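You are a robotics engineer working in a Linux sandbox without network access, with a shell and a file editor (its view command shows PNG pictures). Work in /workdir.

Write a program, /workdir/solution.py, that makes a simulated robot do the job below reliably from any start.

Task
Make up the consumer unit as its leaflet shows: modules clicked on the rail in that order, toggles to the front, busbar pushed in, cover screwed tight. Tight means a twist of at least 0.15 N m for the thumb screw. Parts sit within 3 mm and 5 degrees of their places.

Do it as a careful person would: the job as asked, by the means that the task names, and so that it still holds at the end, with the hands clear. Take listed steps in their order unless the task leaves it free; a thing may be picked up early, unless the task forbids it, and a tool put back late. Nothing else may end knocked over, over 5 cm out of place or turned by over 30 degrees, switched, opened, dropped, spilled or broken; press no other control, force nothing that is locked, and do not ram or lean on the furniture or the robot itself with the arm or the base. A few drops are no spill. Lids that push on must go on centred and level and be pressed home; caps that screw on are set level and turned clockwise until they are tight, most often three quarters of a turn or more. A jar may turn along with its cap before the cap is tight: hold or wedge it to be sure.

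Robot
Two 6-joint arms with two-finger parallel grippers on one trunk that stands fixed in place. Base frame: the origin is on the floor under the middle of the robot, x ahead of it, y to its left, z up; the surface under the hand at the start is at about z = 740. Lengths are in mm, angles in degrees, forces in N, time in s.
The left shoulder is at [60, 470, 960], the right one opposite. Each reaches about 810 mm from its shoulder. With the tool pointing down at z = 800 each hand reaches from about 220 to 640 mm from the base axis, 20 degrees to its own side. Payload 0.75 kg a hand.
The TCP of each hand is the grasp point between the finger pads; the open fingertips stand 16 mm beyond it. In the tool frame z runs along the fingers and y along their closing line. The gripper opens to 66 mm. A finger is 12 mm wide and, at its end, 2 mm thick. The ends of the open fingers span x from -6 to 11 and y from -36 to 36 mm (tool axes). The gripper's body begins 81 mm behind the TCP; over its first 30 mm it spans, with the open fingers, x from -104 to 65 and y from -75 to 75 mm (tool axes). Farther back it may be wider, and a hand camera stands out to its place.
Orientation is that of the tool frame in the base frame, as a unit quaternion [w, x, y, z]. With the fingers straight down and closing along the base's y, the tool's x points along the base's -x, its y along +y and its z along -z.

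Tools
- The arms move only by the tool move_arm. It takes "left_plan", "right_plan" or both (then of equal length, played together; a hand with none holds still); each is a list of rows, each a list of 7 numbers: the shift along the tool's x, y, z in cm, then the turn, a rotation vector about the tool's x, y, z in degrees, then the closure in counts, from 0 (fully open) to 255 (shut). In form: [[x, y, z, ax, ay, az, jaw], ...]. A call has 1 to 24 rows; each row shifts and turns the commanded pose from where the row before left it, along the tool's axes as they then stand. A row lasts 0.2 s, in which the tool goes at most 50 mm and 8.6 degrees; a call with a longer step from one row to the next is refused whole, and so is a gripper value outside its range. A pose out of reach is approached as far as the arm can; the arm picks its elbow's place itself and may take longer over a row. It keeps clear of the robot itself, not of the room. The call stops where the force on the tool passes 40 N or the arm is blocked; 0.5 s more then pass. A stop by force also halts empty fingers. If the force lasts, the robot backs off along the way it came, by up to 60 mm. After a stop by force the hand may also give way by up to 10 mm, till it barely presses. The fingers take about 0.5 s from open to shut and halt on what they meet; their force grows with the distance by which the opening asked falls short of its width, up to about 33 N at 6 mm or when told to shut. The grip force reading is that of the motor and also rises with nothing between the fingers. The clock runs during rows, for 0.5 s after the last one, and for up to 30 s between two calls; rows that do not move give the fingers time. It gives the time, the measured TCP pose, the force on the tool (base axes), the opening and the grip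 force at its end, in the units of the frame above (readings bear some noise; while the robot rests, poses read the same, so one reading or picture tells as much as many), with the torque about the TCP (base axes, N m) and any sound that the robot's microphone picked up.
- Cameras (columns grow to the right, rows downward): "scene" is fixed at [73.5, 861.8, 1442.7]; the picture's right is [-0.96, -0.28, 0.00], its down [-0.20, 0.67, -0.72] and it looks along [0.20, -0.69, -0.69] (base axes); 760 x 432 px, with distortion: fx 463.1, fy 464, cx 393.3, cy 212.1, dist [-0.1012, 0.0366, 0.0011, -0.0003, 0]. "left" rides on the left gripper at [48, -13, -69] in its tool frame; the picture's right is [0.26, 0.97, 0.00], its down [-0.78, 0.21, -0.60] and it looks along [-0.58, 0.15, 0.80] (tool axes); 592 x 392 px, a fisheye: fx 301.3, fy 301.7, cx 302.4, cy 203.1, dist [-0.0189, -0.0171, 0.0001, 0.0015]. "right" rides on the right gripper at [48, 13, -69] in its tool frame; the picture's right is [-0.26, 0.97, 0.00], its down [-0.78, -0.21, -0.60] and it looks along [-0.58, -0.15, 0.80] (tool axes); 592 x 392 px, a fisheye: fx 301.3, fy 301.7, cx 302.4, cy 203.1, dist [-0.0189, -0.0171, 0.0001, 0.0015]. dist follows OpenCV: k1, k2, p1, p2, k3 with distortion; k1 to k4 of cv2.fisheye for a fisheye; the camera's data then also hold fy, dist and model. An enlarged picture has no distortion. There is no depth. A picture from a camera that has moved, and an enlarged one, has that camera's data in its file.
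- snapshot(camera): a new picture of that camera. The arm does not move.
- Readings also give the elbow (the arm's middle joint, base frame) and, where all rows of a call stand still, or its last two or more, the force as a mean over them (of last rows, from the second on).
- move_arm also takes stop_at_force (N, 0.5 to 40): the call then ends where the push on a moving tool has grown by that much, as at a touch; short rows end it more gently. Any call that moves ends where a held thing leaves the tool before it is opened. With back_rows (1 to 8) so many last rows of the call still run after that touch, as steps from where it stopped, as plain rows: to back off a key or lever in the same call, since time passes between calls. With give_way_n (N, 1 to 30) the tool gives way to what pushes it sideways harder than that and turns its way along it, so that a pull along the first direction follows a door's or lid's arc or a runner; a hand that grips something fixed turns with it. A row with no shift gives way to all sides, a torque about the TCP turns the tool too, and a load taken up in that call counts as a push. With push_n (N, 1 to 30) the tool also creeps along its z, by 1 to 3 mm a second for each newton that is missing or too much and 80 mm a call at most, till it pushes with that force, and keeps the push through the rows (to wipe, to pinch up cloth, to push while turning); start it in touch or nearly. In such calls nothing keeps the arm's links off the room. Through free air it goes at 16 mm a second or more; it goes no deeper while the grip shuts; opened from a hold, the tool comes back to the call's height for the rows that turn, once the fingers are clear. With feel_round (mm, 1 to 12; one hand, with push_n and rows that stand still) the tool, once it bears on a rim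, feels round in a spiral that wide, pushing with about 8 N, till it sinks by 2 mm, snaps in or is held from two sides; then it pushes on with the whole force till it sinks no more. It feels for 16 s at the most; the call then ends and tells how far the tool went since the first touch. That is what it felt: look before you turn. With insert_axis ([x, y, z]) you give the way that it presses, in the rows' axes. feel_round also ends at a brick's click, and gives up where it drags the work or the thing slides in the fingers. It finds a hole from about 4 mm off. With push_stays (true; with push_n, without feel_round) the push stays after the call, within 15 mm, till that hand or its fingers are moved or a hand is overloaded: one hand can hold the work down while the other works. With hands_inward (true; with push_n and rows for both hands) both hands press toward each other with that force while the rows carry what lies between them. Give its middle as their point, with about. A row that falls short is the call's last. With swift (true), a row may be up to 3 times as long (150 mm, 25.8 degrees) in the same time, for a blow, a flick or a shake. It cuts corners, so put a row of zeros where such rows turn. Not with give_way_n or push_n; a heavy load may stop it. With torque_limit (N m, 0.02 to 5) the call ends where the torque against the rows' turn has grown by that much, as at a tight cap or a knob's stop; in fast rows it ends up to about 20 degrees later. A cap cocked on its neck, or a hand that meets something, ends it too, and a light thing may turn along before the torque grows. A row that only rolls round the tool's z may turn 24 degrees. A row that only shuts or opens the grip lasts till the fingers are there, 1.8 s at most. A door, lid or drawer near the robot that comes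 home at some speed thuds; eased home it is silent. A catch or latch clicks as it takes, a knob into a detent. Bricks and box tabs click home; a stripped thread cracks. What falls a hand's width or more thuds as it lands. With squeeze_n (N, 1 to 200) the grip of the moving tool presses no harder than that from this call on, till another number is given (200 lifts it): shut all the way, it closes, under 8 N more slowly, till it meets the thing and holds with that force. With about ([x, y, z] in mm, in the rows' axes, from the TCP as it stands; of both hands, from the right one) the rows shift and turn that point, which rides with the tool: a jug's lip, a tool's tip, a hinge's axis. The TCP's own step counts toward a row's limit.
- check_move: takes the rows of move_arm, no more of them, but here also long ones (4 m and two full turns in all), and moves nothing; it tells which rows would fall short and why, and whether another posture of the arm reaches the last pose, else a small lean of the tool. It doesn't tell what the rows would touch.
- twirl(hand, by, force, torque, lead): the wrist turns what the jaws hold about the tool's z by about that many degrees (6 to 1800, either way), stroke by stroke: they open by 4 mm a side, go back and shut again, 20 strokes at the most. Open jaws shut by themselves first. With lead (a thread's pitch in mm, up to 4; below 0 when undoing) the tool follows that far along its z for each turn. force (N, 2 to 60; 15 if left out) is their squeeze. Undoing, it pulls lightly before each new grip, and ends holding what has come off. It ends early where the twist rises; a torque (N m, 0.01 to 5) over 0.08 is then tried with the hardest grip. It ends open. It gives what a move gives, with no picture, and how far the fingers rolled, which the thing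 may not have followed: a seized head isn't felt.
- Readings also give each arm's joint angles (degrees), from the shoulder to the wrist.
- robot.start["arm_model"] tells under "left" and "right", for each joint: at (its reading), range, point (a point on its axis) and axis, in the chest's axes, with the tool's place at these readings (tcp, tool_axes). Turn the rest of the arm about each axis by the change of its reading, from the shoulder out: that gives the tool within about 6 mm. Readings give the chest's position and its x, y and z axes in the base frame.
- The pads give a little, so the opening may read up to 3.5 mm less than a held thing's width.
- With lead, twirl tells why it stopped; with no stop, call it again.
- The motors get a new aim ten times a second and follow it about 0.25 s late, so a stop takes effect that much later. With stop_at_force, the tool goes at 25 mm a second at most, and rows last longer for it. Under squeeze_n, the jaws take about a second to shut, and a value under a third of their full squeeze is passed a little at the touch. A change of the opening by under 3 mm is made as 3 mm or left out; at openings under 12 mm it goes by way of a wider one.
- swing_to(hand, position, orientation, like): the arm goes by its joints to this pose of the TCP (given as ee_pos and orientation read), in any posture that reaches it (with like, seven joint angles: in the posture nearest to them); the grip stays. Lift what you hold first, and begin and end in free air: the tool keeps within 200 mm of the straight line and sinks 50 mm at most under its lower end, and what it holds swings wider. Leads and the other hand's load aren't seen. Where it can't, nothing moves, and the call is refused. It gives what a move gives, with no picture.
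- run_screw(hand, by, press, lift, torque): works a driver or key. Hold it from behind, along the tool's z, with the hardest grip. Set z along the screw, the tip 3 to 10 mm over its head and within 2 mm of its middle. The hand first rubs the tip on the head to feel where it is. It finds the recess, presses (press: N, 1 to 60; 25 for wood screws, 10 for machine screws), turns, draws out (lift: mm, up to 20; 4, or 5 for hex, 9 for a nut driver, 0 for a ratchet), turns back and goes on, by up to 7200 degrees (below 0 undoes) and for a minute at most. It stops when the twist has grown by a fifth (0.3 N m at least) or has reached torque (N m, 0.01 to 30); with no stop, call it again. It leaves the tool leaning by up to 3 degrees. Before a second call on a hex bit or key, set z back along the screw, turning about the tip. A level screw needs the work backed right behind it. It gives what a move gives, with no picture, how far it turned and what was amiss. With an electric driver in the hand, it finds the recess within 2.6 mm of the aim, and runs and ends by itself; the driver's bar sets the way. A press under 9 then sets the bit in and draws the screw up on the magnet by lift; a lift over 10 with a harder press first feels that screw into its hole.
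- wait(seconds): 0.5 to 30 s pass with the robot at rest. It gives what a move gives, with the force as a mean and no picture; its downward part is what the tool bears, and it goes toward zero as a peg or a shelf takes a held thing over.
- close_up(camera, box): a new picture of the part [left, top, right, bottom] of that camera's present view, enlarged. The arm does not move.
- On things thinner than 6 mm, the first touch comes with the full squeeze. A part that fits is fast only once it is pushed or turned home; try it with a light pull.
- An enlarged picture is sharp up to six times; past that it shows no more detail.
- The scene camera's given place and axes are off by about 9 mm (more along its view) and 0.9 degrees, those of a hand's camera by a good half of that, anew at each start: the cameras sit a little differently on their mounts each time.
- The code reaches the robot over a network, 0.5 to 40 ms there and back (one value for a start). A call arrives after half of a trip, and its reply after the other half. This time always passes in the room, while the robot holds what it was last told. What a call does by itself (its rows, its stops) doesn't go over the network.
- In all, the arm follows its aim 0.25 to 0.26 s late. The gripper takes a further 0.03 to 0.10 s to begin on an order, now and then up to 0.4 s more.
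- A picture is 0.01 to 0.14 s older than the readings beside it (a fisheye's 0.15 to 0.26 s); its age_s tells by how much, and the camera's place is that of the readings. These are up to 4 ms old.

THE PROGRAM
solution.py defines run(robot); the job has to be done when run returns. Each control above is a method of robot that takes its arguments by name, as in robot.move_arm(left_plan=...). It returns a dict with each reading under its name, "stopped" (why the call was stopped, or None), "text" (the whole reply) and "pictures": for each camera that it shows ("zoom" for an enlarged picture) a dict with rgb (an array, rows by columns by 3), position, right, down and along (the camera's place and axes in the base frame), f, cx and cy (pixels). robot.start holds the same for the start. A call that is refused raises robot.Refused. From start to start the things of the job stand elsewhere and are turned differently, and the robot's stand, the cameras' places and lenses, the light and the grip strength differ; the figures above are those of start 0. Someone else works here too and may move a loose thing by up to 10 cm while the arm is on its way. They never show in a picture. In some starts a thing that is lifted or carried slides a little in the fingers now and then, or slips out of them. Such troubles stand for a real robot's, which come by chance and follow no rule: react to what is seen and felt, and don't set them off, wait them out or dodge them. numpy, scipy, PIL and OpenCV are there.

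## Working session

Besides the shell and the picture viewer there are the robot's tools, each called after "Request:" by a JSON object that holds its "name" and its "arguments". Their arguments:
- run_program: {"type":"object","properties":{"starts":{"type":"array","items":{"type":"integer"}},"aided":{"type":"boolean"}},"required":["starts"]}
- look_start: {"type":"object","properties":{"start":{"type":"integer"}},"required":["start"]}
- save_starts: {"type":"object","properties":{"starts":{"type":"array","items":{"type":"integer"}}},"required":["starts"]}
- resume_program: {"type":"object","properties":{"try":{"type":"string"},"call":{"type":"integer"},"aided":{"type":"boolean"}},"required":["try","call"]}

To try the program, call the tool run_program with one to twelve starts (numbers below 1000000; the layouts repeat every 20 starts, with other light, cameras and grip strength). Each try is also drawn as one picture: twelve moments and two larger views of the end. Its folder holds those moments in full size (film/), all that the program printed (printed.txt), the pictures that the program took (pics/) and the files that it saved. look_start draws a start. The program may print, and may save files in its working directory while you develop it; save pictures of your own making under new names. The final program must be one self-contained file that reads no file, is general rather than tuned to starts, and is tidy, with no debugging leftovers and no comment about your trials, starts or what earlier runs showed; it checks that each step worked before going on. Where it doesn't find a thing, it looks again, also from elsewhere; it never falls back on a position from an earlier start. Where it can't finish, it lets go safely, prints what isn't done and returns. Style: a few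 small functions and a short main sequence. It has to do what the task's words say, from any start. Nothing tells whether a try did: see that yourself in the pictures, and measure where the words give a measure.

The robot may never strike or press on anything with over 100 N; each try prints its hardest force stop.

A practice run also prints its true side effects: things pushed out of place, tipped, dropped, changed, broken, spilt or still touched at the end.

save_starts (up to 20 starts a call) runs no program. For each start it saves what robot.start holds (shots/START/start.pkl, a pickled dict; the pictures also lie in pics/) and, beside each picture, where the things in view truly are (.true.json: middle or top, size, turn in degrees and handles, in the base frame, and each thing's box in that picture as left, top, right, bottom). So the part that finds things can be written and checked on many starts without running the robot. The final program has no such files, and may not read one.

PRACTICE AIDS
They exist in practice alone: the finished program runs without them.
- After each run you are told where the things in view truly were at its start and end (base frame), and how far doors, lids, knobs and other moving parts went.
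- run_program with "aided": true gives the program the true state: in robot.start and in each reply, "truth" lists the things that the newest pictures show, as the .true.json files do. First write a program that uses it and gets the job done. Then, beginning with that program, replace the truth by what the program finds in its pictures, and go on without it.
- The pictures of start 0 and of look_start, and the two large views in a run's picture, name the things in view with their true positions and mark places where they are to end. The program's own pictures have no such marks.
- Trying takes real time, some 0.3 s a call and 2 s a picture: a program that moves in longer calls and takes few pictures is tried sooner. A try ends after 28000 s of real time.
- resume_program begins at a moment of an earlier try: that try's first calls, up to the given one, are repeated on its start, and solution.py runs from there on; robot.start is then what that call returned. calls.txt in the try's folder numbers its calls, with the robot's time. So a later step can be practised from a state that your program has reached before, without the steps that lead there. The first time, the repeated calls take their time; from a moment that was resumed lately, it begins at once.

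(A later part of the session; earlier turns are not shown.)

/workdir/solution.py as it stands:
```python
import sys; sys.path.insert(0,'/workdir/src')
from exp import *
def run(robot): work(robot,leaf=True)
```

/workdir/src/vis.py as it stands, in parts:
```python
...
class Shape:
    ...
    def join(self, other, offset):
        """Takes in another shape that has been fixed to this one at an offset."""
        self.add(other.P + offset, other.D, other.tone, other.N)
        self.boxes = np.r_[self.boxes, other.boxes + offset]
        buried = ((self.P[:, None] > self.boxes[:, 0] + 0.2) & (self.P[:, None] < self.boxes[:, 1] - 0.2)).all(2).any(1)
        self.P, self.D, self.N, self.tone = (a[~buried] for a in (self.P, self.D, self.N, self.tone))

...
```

```bash
cd /workdir/src; cat bench.py dbg.py exp.py
```

```text
from plan import *
import dbg  # dev


# ---------------------------------------------------------------- what is known of the bench

class Bench:
    """The two arms, and the things with the places where they were last seen."""
    PARKED = {'left': down((280, 520, 1050), 0), 'right': down((280, -380, 1050), 0)}
    SIGHTS = [(-300, 10), (-170, 50), (-20, 130), (120, 120), (200, 0), (270, 110), (340, -20), (420, 80)]     # from the unit

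    def __init__(self, robot, loose):
        self.arms = self.left, self.right = Arm(robot, 'left'), Arm(robot, 'right')
        self.board, self.unit, self.loose = Thing('board', board_shape()), Thing('unit', unit_shape()), loose
        self.level, self.working, self.calibrated, self.rng = TABLE + BOARD_HEIGHT, None, [], np.random.default_rng(0)
        self.last_grasp = False         # whether the left hand's load is gripped fit to go to its place

    def things(self, but=None):
        for arm in self.arms:
            if arm.load:
                arm.load.pose = arm.pose @ arm.grasp
        return [t for t in (self.unit, *self.loose) if t is not but and (t is self.unit or not t.lost)]

    def missing(self):
        return [t for t in (self.unit, *self.loose) if t.lost]

    def blockers(self, but):
        return [(t.shape, t.pose) for t in self.things(but)]

    def relief(self, but):
        return Relief(self.board, self.things(but))

    def pick(self, name):
        """The loose thing of that name; of two alike, the upright one or else the one farther back."""
        alike = [t for t in self.things() if t.name == name]
        if not alike:
            raise Trouble(f'no {name} part was found')
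        return max(alike, key=lambda t: (t.pose[2, 2] > 0.9, t.pose[:3, 3] @ self.board.pose[:3, 1]))

    def fitted(self, thing, place):
        """From now on the thing is part of the unit."""
        self.loose.remove(thing)
        self.unit.shape.join(thing.shape, place[:3, 3])

    def use(self, arm):
        """Gets the other arm out of this one's way, and calibrates this one the first time."""
        other = self.right if arm is self.left else self.left
        if self.working is not arm:
            other.travel(self.PARKED[other.hand], 880)
        self.working = arm
        if arm not in self.calibrated:
            self.calibrate(arm)
            self.calibrated.append(arm)

    def find_unit(self, arm):
        """Looks along the bench till the unit shows."""
        for y in 240, 120, 380, 0, 500, 240, -100:
            target = np.array([370, y, self.level])
            for view in overview(arm, target, self.rng):
                T, score = spot(view, self.unit, target)
                dbg.log('spot', y, '%.2f' % score, dbg.pv(T), dbg.keep('first', arm, view))  # dev
                if score > 0.8:
                    return shift(*T[:2, 3], self.level) @ turn(z=yaw_of(T))
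        raise Trouble('the unit was not found')

    def calibrate(self, arm):
        """Finds the camera's mount and the joints' offsets by looking at the fingers and the unit."""
        unit, known = self.unit, bool(self.calibrated)
        for _ in range(3):
            if measure_fingers(arm) > 0.8:
                break
            arm.go(shift(z=15) @ arm.pose @ turn(z=40))
        for _ in range(3):
            unit.pose, seen, worst = unit.pose if known else self.find_unit(arm), [], np.inf
            for pose in varied_outlooks(arm, unit.pose[:3, 3], self.rng):
                arm.go(pose)
                view = arm.look(apply(unit.pose, unit.corners), 25 if len(seen) < 2 else 12)
                T, score = best_fit([(view, unit.shape)], unit.pose, (12, 12, 8, 2, 2, 3), tries=20)
                T, score = (T, score) if score > 0.82 else spot(view, unit, unit.pose[:3, 3])
                dbg.log('cal', arm.hand, arm.q.round(), 'score %.2f' % score, gap(unit.pose, T), dbg.keep('cal', arm, view))  # dev
                if score > 0.78:
                    seen.append((arm.q - arm.PLAY * arm.side, inv(arm.pose) @ T))
                    unit.pose, worst = solve_offsets(arm, seen, unit.pose, known)
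            dbg.log('offsets', arm.offset, 'flange', gap(np.eye(4), arm.flange), 'worst %.1f' % worst, 'unit', dbg.pv(unit.pose))  # dev
            if len(seen) >= 4 and worst < 5:
                self.level = unit.pose[2, 3]
                return
            known = False
        raise Trouble(f'the {arm.hand} arm could not be calibrated')

    def survey(self):
        """Finds all things afresh; while any is missing, looks again from elsewhere."""
        self.use(self.working or self.left)
        views = {arm: [] for arm in self.arms}
        for thing in self.unit, *self.loose:
            thing.lost = True
        for again in range(3):
            for arm in sorted(self.arms, key=lambda arm: arm is not self.working):
                targets = apply(self.unit.pose, np.c_[self.SIGHTS + again * self.rng.uniform(-40, 40, (8, 2)), np.zeros(8)])
                for target in targets[(targets[:, 1] > 40) == (arm is self.left)][::1 if arm is self.left else -1]:
                    self.use(arm)
                    arm.grip(66, at_once=False)
                    views[arm] += overview(arm, target, self.rng)
                    dbg.keep('s', arm, views[arm][-1])  # dev
            self.search([group for group in views.values() if group])
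            if not self.missing():
                return

    def search(self, groups):
        """Places the missing things where the views show them: all views together, then each arm's own."""
        area, views = apply(self.unit.pose, box_corners((-540, -200, 0), (540, 230, 0)))[:, :2], sum(groups, [])
        if self.board.pose is None:
            self.find_board(views, area)
        for group in [views] + groups * (len(groups) > 1):
            maps, hunches, fits = EdgeMaps(group, area.min(0), area.max(0), 2.0), {}, defaultdict(list)
            for depth, least in (3, 0.8), (15, 0.72):
                for shape, thing in {thing.shape: thing for thing in self.missing()}.items():
                    alike = [t for t in self.missing() if t.shape is shape]
                    if shape not in hunches:
                        swept = [T for T in maps.sweep(thing, self.level) if thing is self.unit or not overlaps(thing, T, [self.unit])]
                        hunches[shape] = iter([t.pose for t in alike if t.pose is not None] + swept)
                    for pose in islice((T for T in hunches[shape] if not self.taken(thing, T)), depth + len(alike)):
                        fits[shape] += [confirm(group, thing, T, self.blockers(thing)) for T in lookalikes(thing, pose)]
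                    for T, score, name in sorted(fits[shape], key=lambda r: -r[1]):
                        for found in [t for t in alike if t.lost and t.name == name and score > least and not self.taken(t, T)][:1]:
                            self.place(found, T, views)
                            dbg.log('found', found.name, len(group), depth, '%.2f' % score, dbg.pv(found.pose))  # dev
            if not self.missing():
                return

    def taken(self, thing, T):
        return overlaps(thing, T, [t for t in self.things(thing) if t is not self.unit])

    def place(self, thing, T, views):
        """Notes where a thing was found. The blank's two ends differ only by a hole; unless that shows, it faces as before."""
        if thing.name == 'blank':
            former = self.board.pose if thing.pose is None else thing.pose
            if hole_votes(views, thing, T, self.blockers(thing)) + 0.5 * T[:3, 1] @ former[:3, 1] < 0:
                T = T @ turn(z=180)
        in_unit = thing is not self.unit and overlaps(thing, T, [self.unit])
        thing.pose, thing.lost = T if in_unit else rested(thing, T, self.board), False

    def find_board(self, views, area):
        poses = EdgeMaps(views, area.min(0), area.max(0), 5.0).sweep(self.board, self.level)[:3]
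        poses = [T for pose in poses for T in lookalikes(self.board, pose) if T[:3, 0] @ self.unit.pose[:3, 0] > 0.7]
        sights = [(view, self.board.shape) for view in views]
        fits = [fit(sights, T, leeway(T, (8, 8, 0.01, 0.01, 0.01, 1)), (12, 8, 5), self.blockers(None))
                for T in (*poses, self.unit.pose @ shift(y=30))]
        dbg.log('board', [(round(s, 2), dbg.pv(inv(self.unit.pose) @ T)[[0, 1, 5]]) for T, s in fits])  # dev
        self.board.pose = max(fits, key=lambda r: r[1])[0]

    def refind(self, view, thing, spread):
        """Corrects a thing's pose by a picture."""
        others = self.blockers(thing)
        T, score = track(view, thing, thing.pose, spread, (4, 4, 1, 1, 1, 3), None, others)
        dbg.log('  refind', thing.name, '%.2f' % score, gap(thing.pose, T), dbg.show(view, [(thing.shape, T)], thing.name, others))  # dev
        if score < 0.55 or norm(gap(thing.pose, T)[:3]) > 14 and name_of(view, thing, T, others) not in (thing.name, None):
            thing.lost = True
            raise Trouble(f'the {thing.name} part is not where it was')
        thing.pose, thing.lost = T, False

    def check_load(self, arm, view, spread):
        """Finds how the load sits in the fingers."""
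        thing, frame = arm.load, arm.pose @ shift(z=10)
        T, score = track(view, thing, arm.pose @ arm.grasp, spread, (3, 1, 3, 2, 6, 2), frame, self.blockers(thing))
        dbg.log('  held', thing.name, '%.2f' % score, gap(arm.grasp, inv(arm.pose) @ T), 'w', arm.width, dbg.show(view, [(thing.shape, T)], 'held', self.blockers(thing)))  # dev
        if score < 0.45:
            raise Trouble(f'the {thing.name} part has slid in the fingers')
        arm.grasp = inv(arm.pose) @ T


def track(view, thing, T, spread, widening, frame, others):
    """The best fit near T or, where that is poor, in a wider range."""
    sights = [(view, thing.shape)]
    near = best_fit(sights, T, spread, frame, 12, others)
    if near[1] > 0.72:
        return near
    far = best_fit(sights, T, np.multiply(spread, widening), frame, 40, others)
    return far if far[1] > near[1] + 0.05 else near
"""development hooks: logging of moves and overlays of fits"""
import pickle,time,os,sys
import vis,arm
from arm import *
np.set_printoptions(precision=2,suppress=True,linewidth=220)
N=[0]
def draw(view,items,others=(),scale=1):
    im=np.ascontiguousarray((255*(view.rgb[:,:,::-1]/255.)**.8).astype(np.uint8))
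    for shape,T in items:
        m=edge_marks(view,shape,T,[o for o in list(items)+list(others) if o[1] is not T],3)
        if not len(m[0]): continue
        w=edge_rows(view,T,m,0.9)[:,1]
        for p,ww in zip(view.project(apply(T,m[0])),w): cv2.circle(im,(int(round(p[0]*16)),int(round(p[1]*16))),16,(0,255,0) if ww>.4 else (255,0,255),-1,cv2.LINE_AA,4)
    return im
def show(view,items,tag='',others=()):
    N[0]+=1; os.makedirs('ov',exist_ok=True)
    cv2.imwrite(f'ov/{N[0]:03d}_{tag}.jpg',draw(view,items,others),[1,88]); return N[0]
def truth(robot,name,k=0):
    t=[t for t in robot.start['truth'] if t['name']==name][k]
    return shift(*t['centre'][:2],t['foot_top_z'][0])@turn(z=t['yaw'])
def pv(T): return np.r_[T[:3,3],rotvec(T@turn(z=-yaw_of(T)))[:2],yaw_of(T)]
class Proxy:
    """counts calls, logs replies"""
    def __init__(s,robot,n=0): s.r=robot; s.n=n; s.start=robot.start; s.Refused=robot.Refused; s.f=open('calls.log','w')
    def __getattr__(s,name):
        def f(**kw):
            t=time.time(); r=getattr(s.r,name)(**kw); s.n+=1
            if name not in('close_up','snapshot','check_move'):
                h=kw.get('hand') or ('left' if 'left_plan' in kw else 'right' if 'right_plan' in kw else 'left')
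                extra={k:v for k,v in r.items() if not k.startswith(('left','right','chest','stopped in','stops so')) and k not in('t','text','pictures','truth') and v}
                opts={k:(len(v) if k.endswith('plan') else v) for k,v in kw.items()}
                print(s.n,r['t'],name,opts,r[h+'_ee_pos'],'F',r[h+'_wrist_force'],'M',r[h+'_ft_torque'],'w',r[h+'_grip_width'],r[h+'_grip_force'],extra or '',file=s.f,flush=True)
            return r
        return f
LOGF=[]
def log(*a):
    if not LOGF: LOGF.append(open('dev.log','w'))
    print(*a,file=LOGF[0],flush=True)
class Pk(pickle.Pickler):
    def persistent_id(s,o): return 'robot' if isinstance(o,Proxy) else None
def checkpoint(robot,name,state):
    with open(f'ck_{name}.pkl','wb') as f: pickle.dump((robot.n,N[0]),f); Pk(f).dump(state)
    log('CHECKPOINT',name,'call',robot.n)
def restore(robot,path):
    class U(pickle.Unpickler):
        def persistent_load(s,p): return robot
    with open(path,'rb') as f:
        robot.n,N[0]=pickle.load(f); return U(f).load()
def pic(path):
    import json
    j=json.load(open(path+'.json')); j['rgb']=cv2.imread(path+'.png')[:,:,::-1]
    return View(j,camera_pose(j))
def parfit(views,make,par,names,Ts,spread,rounds=3,step=.4):
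    """coordinate search on shape parameters; one pose per view"""
    par=dict(par)
    def sc(p):
        sh=make(**p); out=[fit([(v,sh)],T,spread,(5,3)) for v,T in zip(views,Ts)]
        return np.mean([o[1] for o in out]),[o[0] for o in out]
    best,Ts=sc(par)
    for r in range(rounds):
        for n in names:
            for d in (step,-step,3*step,-3*step):
                while True:
                    p=dict(par); p[n]+=d; s,T2=sc(p)
                    if s>best+1e-4: best,par,Ts=s,p,T2
                    else: break
        step/=2
    return par,best,Ts
KEPT=[]
def keep(tag,a,v):
    KEPT.append(dict(tag=tag,hand=a.hand,pose=v.pose,tool=a.pose,width=a.width,rgb=v.rgb,f=v.f,c=v.centre)); return len(KEPT)
from dbg import *
from job import *
ORDER=[n for n,x in MODULES]
def new(robot): return Bench(robot,[cover(),*map(module,ORDER),busbar(),screw(),screw()])
def refresh(b):
    for t in b.loose:
        n=busbar() if t.name=='busbar' else cover() if t.name=='cover' else screw() if t.name=='screw' else module(t.name)
        t.__dict__.update({k:v for k,v in n.__dict__.items() if k!='pose'})
    return b
def work(robot,ck=None,last=99,leaf=False):
    """runs the job from the start or from a checkpoint file (named by the steps done)"""
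    robot=Proxy(robot); first=int(ck.split('_')[-1][:-4]) if ck else 0
    b=refresh(restore(robot,'/workdir/runs/'+ck)) if ck else new(robot)
    try:
        if not ck: b.use(b.left)
        if leaf:
            L=b.left; L.go(down(apply(b.unit.pose,[50,110,290]),0,30),rest=1); cv2.imwrite('leaf.jpg',L.picture([140,0,470,260]).rgb[::-1,::-1,::-1])
        for i,(what,*step) in list(enumerate(plan_of_work()))[first:last]:
            log('STEP',i,what); attempt(b,*step); checkpoint(robot,str(i+1),b)
            if KEPT: pickle.dump((KEPT,b.unit.pose,robot.start.get('truth')),open(f'log{i}.pkl','wb')); KEPT.clear()
        log('DONE',b.working.reply['t'],'cpu',time.process_time())
    except Trouble as e:
        print('NOT DONE',what,e); log('FAILED',what)
    finally:
        if KEPT: pickle.dump((KEPT,b.unit.pose,robot.start.get('truth')),open('log99.pkl','wb'))
    if last==99: clear_away(b)
```

```bash
cd /workdir/src; cat job.py
```

```text
from bench import *


# ---------------------------------------------------------------- handling

WIDE = [110, 0, 490, 330]       # the part of a hand camera's view that shows the load and what is under it


class Seat:
    """A place for an arm's load, fixed to the unit or the board. Offsets are in the base's axes."""

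    def __init__(self, bench, arm, base, place):
        self.bench, self.arm, self.base, self.place = bench, arm, base, place

    def tool(self, x=0.0, y=0.0, z=0.0):
        return self.base.pose @ shift(x, y, z) @ self.place @ inv(self.arm.grasp)

    def off(self):
        return gap(self.place, inv(self.base.pose) @ self.arm.pose @ self.arm.grasp)

    def look(self, spread=3):
        """Finds the load and the unit afresh."""
        arm, size = self.arm, norm(self.arm.load.corners[-1] - self.arm.load.middle)
        view = arm.picture([0, 0, 592, 392] if size > 100 else WIDE)
        near = view if size > 30 else arm.look(apply(arm.pose @ arm.grasp, arm.load.corners))
        self.bench.check_load(arm, near, (1.5, 0.5, 1.5, 2 if size > 100 else 1, 1.5 if size > 30 else 3, 1))
        self.bench.refind(view, self.base, (spread, spread, 1.5, 0.3, 0.3, spread / 3))
        dbg.log(' off', self.off())  # dev

    def approach(self, *offsets):
        """Brings the load over the seat and nearer, offset by offset, with a look at each."""
        self.arm.travel(self.tool(*offsets[0]), self.bench.level + CARRY)
        self.look(6)
        for offset in offsets[1:]:
            self.arm.go(self.tool(*offset), step=np.clip(offset[2] / 2, 3, 20))
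            self.look()

    def slide(self, *offsets):
        """Slides the load through the offsets while it bears lightly, so that it sinks where it can."""
        z = self.off()[2]
        self.arm.bear(*[self.tool(x, y, z) for x, y in offsets], force=2, rest=3)
        dbg.log(' slid', self.off(), self.arm.reading('wrist_force'))  # dev

    def touch_down(self, x, y, z):
        """Settles the load at an offset and lets it down from there till it bears."""
        self.arm.settle(self.tool(x, y, z), 1.0, 5)
        dbg.log(' settled', self.off(), self.arm.reply['t'])  # dev
        self.arm.bear()
        dbg.log(' touch', self.off(), self.arm.reading('wrist_force'), self.arm.reply['t'])  # dev

    def press(self, force):
        self.arm.press(-force * self.base.pose[:3, 2])
        dbg.log(' press', force, self.off(), self.arm.reading('wrist_force'), self.arm.sounds)  # dev

    def holds(self):
        """Tries the load with a light pull."""
        self.arm.press()
        rise = self.arm.bear(force=-4, rest=6)
        dbg.log(' pull', rise, self.off(), self.arm.reading('wrist_force'))  # dev
        return rise < 7


def take(bench, arm, thing, grasp):
    """Looks at the thing afresh, grips it, lifts it and sees how it sits in the fingers."""
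    bench.use(arm)
    arm.opening = grasp.opening
    arm.grip(grasp.opening, at_once=False)
    hover = backed_off(thing.pose @ grasp.pose, bench.level + HOVER)
    aside = hover @ shift(np.clip(apply(inv(grasp.pose), thing.corners)[:, 0].max() - 35, 0, 45))
    arm.travel(hover if np.isnan(arm.postures(aside)).any() else aside, bench.level + HOVER + 10)
    tilt = 0.4 if np.abs(thing.pose[2, :3]).max() > 0.998 else 3
    bench.refind(arm.look(apply(thing.pose, thing.corners), 25), thing, (6, 6, 1 + tilt, tilt, tilt, 3 if thing.name != 'screw' else 6))
    T = thing.pose @ grasp.pose
    arm.go(backed_off(T, bench.level + HOVER), T @ shift(z=-22), step=20)
    arm.go(T @ shift(z=-5), step=8)
    arm.settle(T, 1.3, 4)
    dbg.log('  settled', gap(T, arm.pose))  # dev
    arm.grip(0)
    if not -3.5 < arm.width - grasp.span < 2.5:
        raise Trouble(f'the fingers missed the {thing.name} part')
    arm.load, arm.grasp = thing, inv(arm.pose) @ thing.pose
    arm.go(arm.raised(T, bench.level + CARRY), step=20)
    bench.check_load(arm, arm.look(apply(arm.pose @ arm.grasp, thing.corners)), (3, 0.7, 3, 4 if thing.name == 'cover' else 1, 3, 1))
    dbg.log('  grip vs plan', gap(grasp.pose, inv(arm.grasp)))  # dev


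def let_go(bench, arm, opening=None):
    """Lets up, opens the fingers and draws them back."""
    arm.press()
    if arm.load:
        arm.load.pose, arm.load = arm.pose @ arm.grasp, None
    arm.grip(opening or arm.opening)
    arm.go(backed_off(arm.pose, bench.level + HOVER), step=20)


def put_down(bench, arm, places, costs):
    """Sets the load down at the best of the places that its present grasp allows."""
    thing = arm.load
    costs = costs + grasp_costs(arm, thing, inv(arm.grasp), arm.opening, shift(z=3) @ places, bench.relief(thing))
    if np.isinf(costs.min(initial=np.inf)):
        raise Trouble(f'there is no room to put the {thing.name} part down')
    seat = Seat(bench, arm, bench.board, inv(bench.board.pose) @ places[np.argmin(costs)])
    dbg.log(' put down', dbg.pv(seat.place), costs.min())  # dev
    arm.travel(seat.tool(z=16), bench.level + CARRY)
    arm.go(seat.tool(z=9), step=4)
    dbg.log(' above', seat.off(), arm.reply['t'])  # dev
    arm.bear(rest=6)
    dbg.log(' touch', seat.off(), arm.reading('wrist_force'), arm.reply['t'])  # dev
    let_go(bench, arm)
    thing.pose = rested(thing, thing.pose, bench.board)


def make_room(bench, thing):
    """Moves the nearest loose neighbour that can be gripped away from a thing."""
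    middle = apply(thing.pose, thing.middle)
    others = {other: norm(apply(other.pose, other.shape.P) - middle, axis=1).min() for other in bench.things(thing)[1:]}
    for other in sorted((other for other in others if others[other] < 170), key=others.get):
        plan = plan_grasp(bench.arms, other, None, bench.board, bench.relief(other))
        if plan:
            arm, grasp, (places, costs) = plan
            dbg.log('ROOM', other.name, arm.hand, dbg.pv(other.pose), 'tool z', (other.pose @ grasp.pose)[:3, 2], grasp[1:])  # dev
            take(bench, arm, other, grasp)
            return put_down(bench, arm, places, costs + (230 - norm(places[:, :3, 3] - middle, axis=1)).clip(0) / 5)
    raise Trouble(f'no way to grip the {thing.name} part was found')


def fetch(bench, name, place):
    """Gets a thing into the left hand, gripped so that it can go to a place in the unit; gives that seat."""
    left, thing = bench.left, bench.left.load or bench.pick(name)
    for _ in range(8):
        goal, relief = bench.unit.pose @ place, bench.relief(thing)
        if left.load:
            costs = grasp_costs(left, thing, inv(left.grasp), left.opening, goal @ thing.twins, relief, False)
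            return Seat(bench, left, bench.unit, place @ thing.twins[costs.argmin()])
        plan, bench.last_grasp = plan_grasp(bench.arms, thing, goal, bench.board, relief), False
        if not plan:
            make_room(bench, thing)
            continue
        arm, grasp, onward = plan
        dbg.log('TAKE', thing.name, arm.hand, dbg.pv(thing.pose), 'tool z', (thing.pose @ grasp.pose)[:3, 2], grasp[1:], 't', bench.working.reply['t'])  # dev
        take(bench, arm, thing, grasp)
        if onward:
            put_down(bench, arm, *onward)
        bench.last_grasp = not onward
    raise Trouble(f'the {name} part could not be brought into the left hand')


# ---------------------------------------------------------------- the steps

MODULES = [('red', -81), ('black', -45), ('blue', -18), ('yellow', 0), ('blue', 18),
           ('green', 36), ('yellow', 54), ('green', 72), ('blank', 90)]
BUSBAR_X, BUSBAR_Y = 18, -33


def click_on(bench, name, x):
    """Clicks a module on the rail. It comes down a little to the right and to the back, clear of its
    neighbour and the ribs, and slides forward till its feet drop over the rail."""
    seat = fetch(bench, name, shift(x, RAIL_Y, SEAT_Z))
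    arm, right = seat.arm, 0.8 if x < MODULES[-1][1] else -0.2
    seat.approach((5, 0, 88), (4, 2, 28))
    arm.sounds = ''
    try:
        for _ in range(4):
            arm.go(seat.tool(right, 2, 25), step=4)
            arm.go(seat.tool(right, 2, 12), step=4)
            seat.look()
            arm.bear()
            dbg.log(' touch', seat.off(), arm.reading('wrist_force'), arm.reply['t'])  # dev
            if seat.off()[2] > 2:
                seat.slide((right, 2), (right, -2.5), (right, 1.5), (right, 0))
            for force in range(8, 29, 4):
                if 'snap' not in arm.sounds and seat.off()[2] < 9:
                    seat.press(force)
            if 'snap' in arm.sounds:
                break
            arm.press()
            arm.go(seat.tool(*seat.off()[:2], 28), step=6)
            seat.look()
    except Trouble as trouble:
        print(f'Trouble: {trouble}.')
    if 'snap' not in arm.sounds:
        raise Trouble(f'the {name} module did not click')
    bench.fitted(arm.load, seat.place)
    let_go(bench, arm)


def lay_busbar(bench):
    """Lays the busbar on the ribs, with its teeth before the modules' terminals."""
    seat = fetch(bench, 'busbar', shift(BUSBAR_X, -52, RIB_TOP))
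    seat.approach((0, 0, 72), (0, 0, 34), (0, 0, 13))
    for _ in range(5):
        seat.touch_down(0, 0, 7)
        seat.look()
        if (np.abs(seat.off()) < [1.3, 4, 5, 5, 3, 2]).all():
            return let_go(bench, seat.arm, 21)
        seat.arm.go(seat.tool(z=14), step=6)
    raise Trouble('the busbar would not lie straight')


def push_busbar(bench):
    """Pushes the busbar in with the fingertips, after laying it on the ribs unless it lies there."""
    arm, unit, bar = bench.left, bench.unit, bench.pick('busbar')

    def off():
        return gap(shift(BUSBAR_X, BUSBAR_Y, RIB_TOP), inv(unit.pose) @ bar.pose)

    def on_ribs():
        return (np.abs(off() + [0, 12, 0, 0, 0, 0]) < [2.3, 16, 5, 10, 5, 4]).all()

    def tips(y, z=36):
        return unit.pose @ shift(BUSBAR_X, y, z) @ down((0, 0, 0), -90, -15) @ shift(-7.35, 0, -16.4)

    def look():
        view = arm.picture(WIDE)
        bench.refind(view, unit, (3, 3, 1.5, 0.3, 0.3, 1))
        bench.refind(view, bar, (6, 6, 1, 1, 1, 2))
        dbg.log(' bar', dbg.pv(inv(unit.pose) @ bar.pose), 'tip', apply(inv(unit.pose) @ arm.pose, [7.35, 0, 16.4]), arm.reading('wrist_force'))  # dev

    if arm.load or not on_ribs():
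        lay_busbar(bench)
    bench.use(arm)
    arm.grip(44, at_once=False)
    arm.travel(tips(-68, 70), bench.level + HOVER)
    look()
    if not on_ribs():
        raise Trouble('the busbar lies askew')
    y = BUSBAR_Y + off()[1] - 15
    arm.go(tips(y, 42), step=8)
    arm.settle(tips(y + 3), 1.5, 4)
    for y in np.linspace(y + 9, BUSBAR_Y - 7, 3):
        look()
        arm.go(tips(y), step=3)
        bar.pose = unit.pose @ shift(BUSBAR_X, min(BUSBAR_Y, y + 7.5), RIB_TOP)
    for force in 8, 14, 20:
        arm.press(force * unit.pose[:3, 1])
        look()
        if off()[1] > -1.2:
            break
    home = (np.abs(off()) < [2.7, 2, 3.5, 6, 4, 3]).all()
    arm.press()
    arm.go(tips(-52, 38), tips(-57, 90), step=10)
    if not home:
        raise Trouble('the busbar did not go in')
    bench.fitted(bar, shift(BUSBAR_X, BUSBAR_Y, RIB_TOP))


def put_cover_on(bench):
    """Lowers the cover, held by one handle, over the modules' noses onto the unit's walls."""
    seat = fetch(bench, 'cover', shift(z=WALL_TOP))
    arm, thing = seat.arm, seat.arm.load
    seat.approach((0, 0, 85), (0, 0, 50), (0, 0, 32))
    for _ in range(8):
        seat.touch_down(0, 0, 23)
        seat.look()
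        for step in range(3):
            if seat.off()[2] > 4 or norm(seat.off()[:2]) > 1.6:
                seat.slide(*[(0, 2.5), (0, -2.5), (2.5, 0), (-2.5, 0)] * (step == 1 and seat.off()[2] > 12), (0, 0))
                seat.look()
        if seat.off()[2] < 4.5:
            break
        arm.go(seat.tool(*seat.off()[:2], 32), step=6)
        seat.look()
    else:
        raise Trouble('the cover would not go down')
    let_go(bench, arm, 18)
    view = arm.picture([0, 0, 592, 392])
    bench.refind(view, thing, (3, 3, 3, 1, 1, 1))
    bench.refind(view, bench.unit, (2, 2, 1.5, 0.3, 0.3, 0.7))
    off = gap(seat.place, inv(bench.unit.pose) @ thing.pose)
    dbg.log(' cover', off)  # dev
    if (np.abs(off) > [4, 4, 5, 3, 3, 2]).any():
        raise Trouble('the cover does not sit right')
    bench.fitted(thing, shift(*off[:2]) @ seat.place)


def stand_screw(bench, x):
    """Stands a screw in the post at x, so that its thread catches."""
    seat = fetch(bench, 'screw', shift(x, POST_Y, POST_TOP - 3))
    arm, thing = seat.arm, seat.arm.load
    seat.approach((0, 0, 43), (0, 0, 21))
    for aim in np.array([(0, 0), (0, 0), (1, 1), (-1, -1), (1, -1), (-1, 1)]) * 1.2:
        arm.go(seat.tool(*aim, 15), step=4)
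        seat.look()
        seat.touch_down(*aim, 12)
        if seat.off()[2] > 4.5:
            seat.slide(*aim + np.array([(0, 0), (2, 0), (0, 2), (-2, 0), (0, -2), (0, 0)]))
        seat.press(8)
        if seat.holds():
            bench.loose.remove(thing)
            return let_go(bench, arm, 32)
        arm.go(seat.tool(z=21), step=6)
    raise Trouble('the screw did not catch in its post')


def turn_screw(bench, x, strokes, till_tight):
    """Turns the screw in the post at x down, stroke by stroke, with a grip that slips before the thread would strip."""
    arm, unit, knob = bench.left, bench.unit, screw()
    knob.pose = unit.pose @ shift(x, POST_Y, POST_TOP - 5)
    bearing = np.degrees(np.arctan2(*(knob.pose[:3, 3] - arm.chain.points[0])[1::-1]))

    def tool(yaw, z=COVER_TOP + WALL_TOP + 6.5):
        return down([*knob.pose[:2, 3], unit.pose[2, 3] + z], bearing + yaw) @ shift(z=-16.4)

    def look():
        bench.refind(arm.picture(WIDE), unit, (3, 3, 1.5, 0.3, 0.3, 1))
        knob.pose = unit.pose @ shift(x, POST_Y, POST_TOP - 5)
        bench.refind(arm.look(apply(knob.pose, knob.corners)), knob, (1, 1, 3, 1, 1, 1))
        dbg.log(' knob', dbg.pv(inv(unit.pose) @ knob.pose))  # dev
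        return (inv(unit.pose) @ knob.pose)[2, 3]

    bench.use(arm)
    arm.opening = 34
    arm.grip(34, at_once=False)
    arm.travel(tool(0, 105), bench.level + HOVER + 10)
    look()
    arm.go(tool(0), step=8)
    for _ in range(strokes):
        arm.roll(arm.q[5] + arm.lead[5] - 105)
        arm.settle(tool(105), 1.8, 2)
        arm.press()
        arm.grip(0)
        if abs(arm.width - 22) > 3:
            raise Trouble('the fingers missed the screw')
        twist = arm.roll(205, torque_limit=0.2)
        dbg.log(' stroke %.3f' % twist, arm.q[5].round(), arm.width, arm.reply['stopped'], arm.sounds)  # dev
        if twist > 0.1 or arm.reply['stopped']:
            twist = np.mean([arm.roll(8) for _ in range(5)][1:])
            dbg.log('  twist %.3f' % twist)  # dev
        arm.press()
        arm.grip(34)
        if twist > 0.19:
            break
    arm.go(tool(np.clip(arm.q[5], -105, 105), 105), step=15)
    if till_tight and (twist < 0.19 or look() > POST_TOP - 6.5):
        raise Trouble('the screw did not get tight')


# ---------------------------------------------------------------- the job

def recover(bench, afresh):
    """Draws the working hand back. A load is put down unless it can be kept for another try, and all
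    things are found again where any is missing or a fresh start is called for."""
    arm = bench.working or bench.left
    if arm.load and arm.width < 4:
        arm.load.lost, arm.load = True, None
    if not arm.load:
        let_go(bench, arm)
    else:
        arm.go(arm.raised(shift(z=10) @ arm.pose, bench.level + CARRY), step=10)
        if bench.last_grasp and not afresh and not bench.unit.lost:
            return
        put_down(bench, arm, *free_places(arm.load, bench.board, bench.relief(arm.load)))
    if afresh or bench.missing():
        bench.survey()


def attempt(bench, step, *arguments):
    """Does a step; after trouble, tidies up and tries it again."""
    for tries in range(7):
        try:
            if tries:
                recover(bench, afresh=tries % 2 == 0)
            return step(bench, *arguments)
        except (Trouble, bench.left.robot.Refused) as trouble:
            print(f'Trouble: {trouble}.')
            dbg.log('TROUBLE', trouble, bench.working.reply['t'])  # dev
    raise Trouble('there was too much trouble')


def clear_away(bench):
    """Puts down what is still held and takes both hands out of the way."""
    for arm, pose in (bench.right, bench.PARKED['right']), (bench.left, down((330, 60, 1060), 0)):
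        try:
            if arm.load:
                put_down(bench, arm, *free_places(arm.load, bench.board, bench.relief(arm.load)))
            arm.travel(pose, 880)
        except (Trouble, arm.robot.Refused) as trouble:
            print(f'Trouble: {trouble}.')


def plan_of_work():
    return [('find the parts', Bench.survey),
            *[(f'click the {name} module on', click_on, name, x) for name, x in MODULES],
            ('push the busbar in', push_busbar), ('put the cover on', put_cover_on),
            ('stand the right screw', stand_screw, POST_X), ('start the right screw', turn_screw, POST_X, 2, False),
            ('stand the left screw', stand_screw, -POST_X), ('tighten the left screw', turn_screw, -POST_X, 18, True),
            ('tighten the right screw', turn_screw, POST_X, 18, True)]


def run(robot):
    bench = Bench(robot, [cover(), *(module(name) for name, _ in MODULES), busbar(), screw(), screw()])
    work = plan_of_work()
    try:
        while work:
            attempt(bench, *work[0][1:])
            work.pop(0)
    except Trouble:
        print('Not done:', '; '.join(what for what, *_ in work) + '.')
    clear_away(bench)
```

```bash
cd /workdir; sed -i "s/if k!='pose'})/if k not in('pose','lost')})/" src/exp.py
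cat > build.py <<'EOF'
"""builds the single-file program from src/ ; usage: python3 build.py out.py"""
import re,sys
LOCAL='geo vis parts arm calib detect plan bench job'.split()
out=[]
for m in LOCAL:
    lines=open(f'/workdir/src/{m}.py').read().split('\n')
    lines=[l for l in lines if not l.rstrip().endswith('# dev') and not re.match(r'from (%s) import \*'%'|'.join(LOCAL),l)]
    out.append('\n'.join(lines).strip('\n'))
head=open('/workdir/src/head.txt').read()
open(sys.argv[1],'w').write(head+'\n\n\n'.join(out)+'\n')
EOF
cat > src/head.txt <<'EOF'
"""Makes up a consumer unit: clicks its modules on the rail, pushes the busbar in and screws the cover on.

Parts are found by fitting their edges in the hand cameras' pictures. The left hand does the fitting;
the right hand brings it the parts that it cannot reach. Lengths are in mm, angles in degrees.
"""
EOF
cp solution.py stub.py; python3 build.py tmp/built.py; python3 -c "
import ast,sys; ast.parse(open('/workdir/tmp/built.py').read()); print('ok')"; wc tmp/built.py; grep -n "dbg" tmp/built.py
```

```text
ok
 1582 10076 76454 tmp/built.py
```

Request:
{"name": "run_program", "arguments": {"starts": [0,9], "aided": true}}

```text
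start 0: the program crashed; ended at 982 s after 536 calls; force stops 0; side effects: ways cover is still touched; picture: runs/034_start0/film.png
truly, at the start (base frame, mm): consumer unit middle [303.0, 163.0, 779.0], turned -91.0 degrees; comb busbar middle [453.0, 191.0, 756.0], turned -91.0 degrees; unit cover middle [317.0, 448.0, 778.0], turned -91.0 degrees; red main switch middle [406.0, -28.0, 785.0], turned -91.0 degrees; black trip switch middle [270.0, -77.0, 785.0], turned -91.0 degrees; blue breaker middle [404.0, -138.0, 785.0], turned -91.0 degrees; yellow breaker middle [403.0, -233.0, 785.0], turned -91.0 degrees; blue breaker middle [269.0, -187.0, 785.0], turned -91.0 degrees; green breaker middle [405.0, -88.0, 785.0], turned -91.0 degrees; yellow breaker middle [271.0, -17.0, 785.0], turned -91.0 degrees; green breaker middle [269.0, -137.0, 785.0], turned -91.0 degrees; blank module middle [404.0, -188.0, 781.0], turned -91.0 degrees; thumb screw middle [447.0, 86.0, 765.0], turned -91.0 degrees; thumb screw middle [471.0, 34.0, 760.0], turned -124.0 degrees; consumer unit kit board middle [333.0, 163.0, 751.0], turned -91.0 degrees; consumer unit leaflet middle [649.0, 110.0, 873.0], turned -89.0 degrees
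truly, at the end (base frame, mm): consumer unit middle [304.0, 162.0, 779.0], turned -91.0 degrees; comb busbar middle [275.0, 147.0, 786.0], turned -91.0 degrees; unit cover middle [302.0, 162.0, 816.0], turned -91.0 degrees; red main switch middle [320.0, 243.0, 799.0], turned -91.0 degrees; black trip switch middle [319.0, 207.0, 799.0], turned -91.0 degrees; blue breaker middle [319.0, 180.0, 799.0], turned -91.0 degrees; yellow breaker middle [319.0, 162.0, 799.0], turned -90.0 degrees; blue breaker middle [318.0, 144.0, 799.0], turned -90.0 degrees; green breaker middle [318.0, 126.0, 799.0], turned -91.0 degrees; yellow breaker middle [318.0, 108.0, 799.0], turned -91.0 degrees; green breaker middle [318.0, 90.0, 799.0], turned -90.0 degrees; blank module middle [317.0, 72.0, 795.0], turned -91.0 degrees; thumb screw middle [447.0, 86.0, 765.0], turned -91.0 degrees; thumb screw middle [472.0, 33.0, 761.0], turned -34.0 degrees; consumer unit kit board middle [333.0, 162.0, 751.0], turned -91.0 degrees; consumer unit leaflet middle [649.0, 110.0, 873.0], turned -89.0 degrees
truly, parts that move: brown mailer right inner wall turns from 90 (shut) to 0 (open) degrees: 0 at the start, 0 to 0 on the way, 0 at the end
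Trouble: the busbar would not lie straight.
Trouble: the busbar lies askew.
Traceback (most recent call last):
  File "solution.py", line 3, in run
    def run(robot): work(robot,leaf=True)
                    ~~~~^^^^^^^^^^^^^^^^^
  File "/workdir/src/exp.py", line 19, in work
    log('STEP',i,what); attempt(b,*step); checkpoint(robot,str(i+1),b)
                        ~~~~~~~^^^^^^^^^
  File "/workdir/src/job.py", line 363, in attempt
    return step(bench, *arguments)
  File "/workdir/src/job.py", line 257, in put_cover_on
    seat.slide(*[(0, 2.5), (0, -2.5), (2.5, 0), (-2.5, 0)] * (step == 1 and seat.off()[2] > 12), (0, 0))
                ~~~~~~~~~~~~~~~~~~~~~~~~~~~~~~~~~~~~~~~~~~~^~~~~~~~~~~~~~~~~~~~~~~~~~~~~~~~~~~~
TypeError: can't multiply sequence by non-int of type 'numpy.bool'

start 9: the program crashed; ended at 1111 s after 616 calls; force stops 0; side effects: ways cover is still touched; picture: runs/034_start9/film.png
truly, at the start (base frame, mm): consumer unit middle [398.0, 268.0, 779.0], turned -92.0 degrees; comb busbar middle [529.0, 301.0, 756.0], turned -83.0 degrees; unit cover middle [419.0, 553.0, 778.0], turned -92.0 degrees; red main switch middle [569.0, -60.0, 766.0], turned -2.0 degrees; black trip switch middle [513.0, 73.0, 785.0], turned -92.0 degrees; blue breaker middle [491.0, -36.0, 785.0], turned -92.0 degrees; yellow breaker middle [487.0, -131.0, 785.0], turned -92.0 degrees; blue breaker middle [354.0, -80.0, 785.0], turned -92.0 degrees; green breaker middle [493.0, 14.0, 785.0], turned -92.0 degrees; yellow breaker middle [361.0, 89.0, 785.0], turned -92.0 degrees; green breaker middle [356.0, -30.0, 785.0], turned -92.0 degrees; blank module middle [489.0, -86.0, 781.0], turned -92.0 degrees; thumb screw middle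 [540.0, 188.0, 765.0], turned -92.0 degrees; thumb screw middle [538.0, 135.0, 765.0], turned -92.0 degrees; consumer unit kit board middle [428.0, 267.0, 751.0], turned -92.0 degrees
truly, at the end (base frame, mm): consumer unit middle [400.0, 267.0, 779.0], turned -92.0 degrees; comb busbar middle [371.0, 251.0, 786.0], turned -92.0 degrees; unit cover middle [400.0, 266.0, 811.0], turned -92.0 degrees; red main switch middle [418.0, 347.0, 799.0], turned -92.0 degrees; black trip switch middle [416.0, 311.0, 799.0], turned -92.0 degrees; blue breaker middle [415.0, 284.0, 799.0], turned -92.0 degrees; yellow breaker middle [415.0, 266.0, 799.0], turned -92.0 degrees; blue breaker middle [414.0, 248.0, 799.0], turned -92.0 degrees; green breaker middle [413.0, 230.0, 799.0], turned -92.0 degrees; yellow breaker middle [413.0, 212.0, 799.0], turned -92.0 degrees; green breaker middle [412.0, 194.0, 799.0], turned -91.0 degrees; blank module middle [411.0, 176.0, 795.0], turned -92.0 degrees; thumb screw middle [540.0, 187.0, 765.0], turned -92.0 degrees; thumb screw middle [538.0, 134.0, 765.0], turned -92.0 degrees; consumer unit kit board middle [428.0, 267.0, 751.0], turned -92.0 degrees; consumer unit leaflet middle [742.0, 269.0, 873.0], turned -90.0 degrees
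Trouble: the blue part is not where it was.
Traceback (most recent call last):
  File "solution.py", line 3, in run
    def run(robot): work(robot,leaf=True)
                    ~~~~^^^^^^^^^^^^^^^^^
  File "/workdir/src/exp.py", line 19, in work
    log('STEP',i,what); attempt(b,*step); checkpoint(robot,str(i+1),b)
                        ~~~~~~~^^^^^^^^^
  File "/workdir/src/job.py", line 363, in attempt
    return step(bench, *arguments)
  File "/workdir/src/job.py", line 257, in put_cover_on
    seat.slide(*[(0, 2.5), (0, -2.5), (2.5, 0), (-2.5, 0)] * (step == 1 and seat.off()[2] > 12), (0, 0))
                ~~~~~~~~~~~~~~~~~~~~~~~~~~~~~~~~~~~~~~~~~~~^~~~~~~~~~~~~~~~~~~~~~~~~~~~~~~~~~~~
TypeError: can't multiply sequence by non-int of type 'numpy.bool'
```

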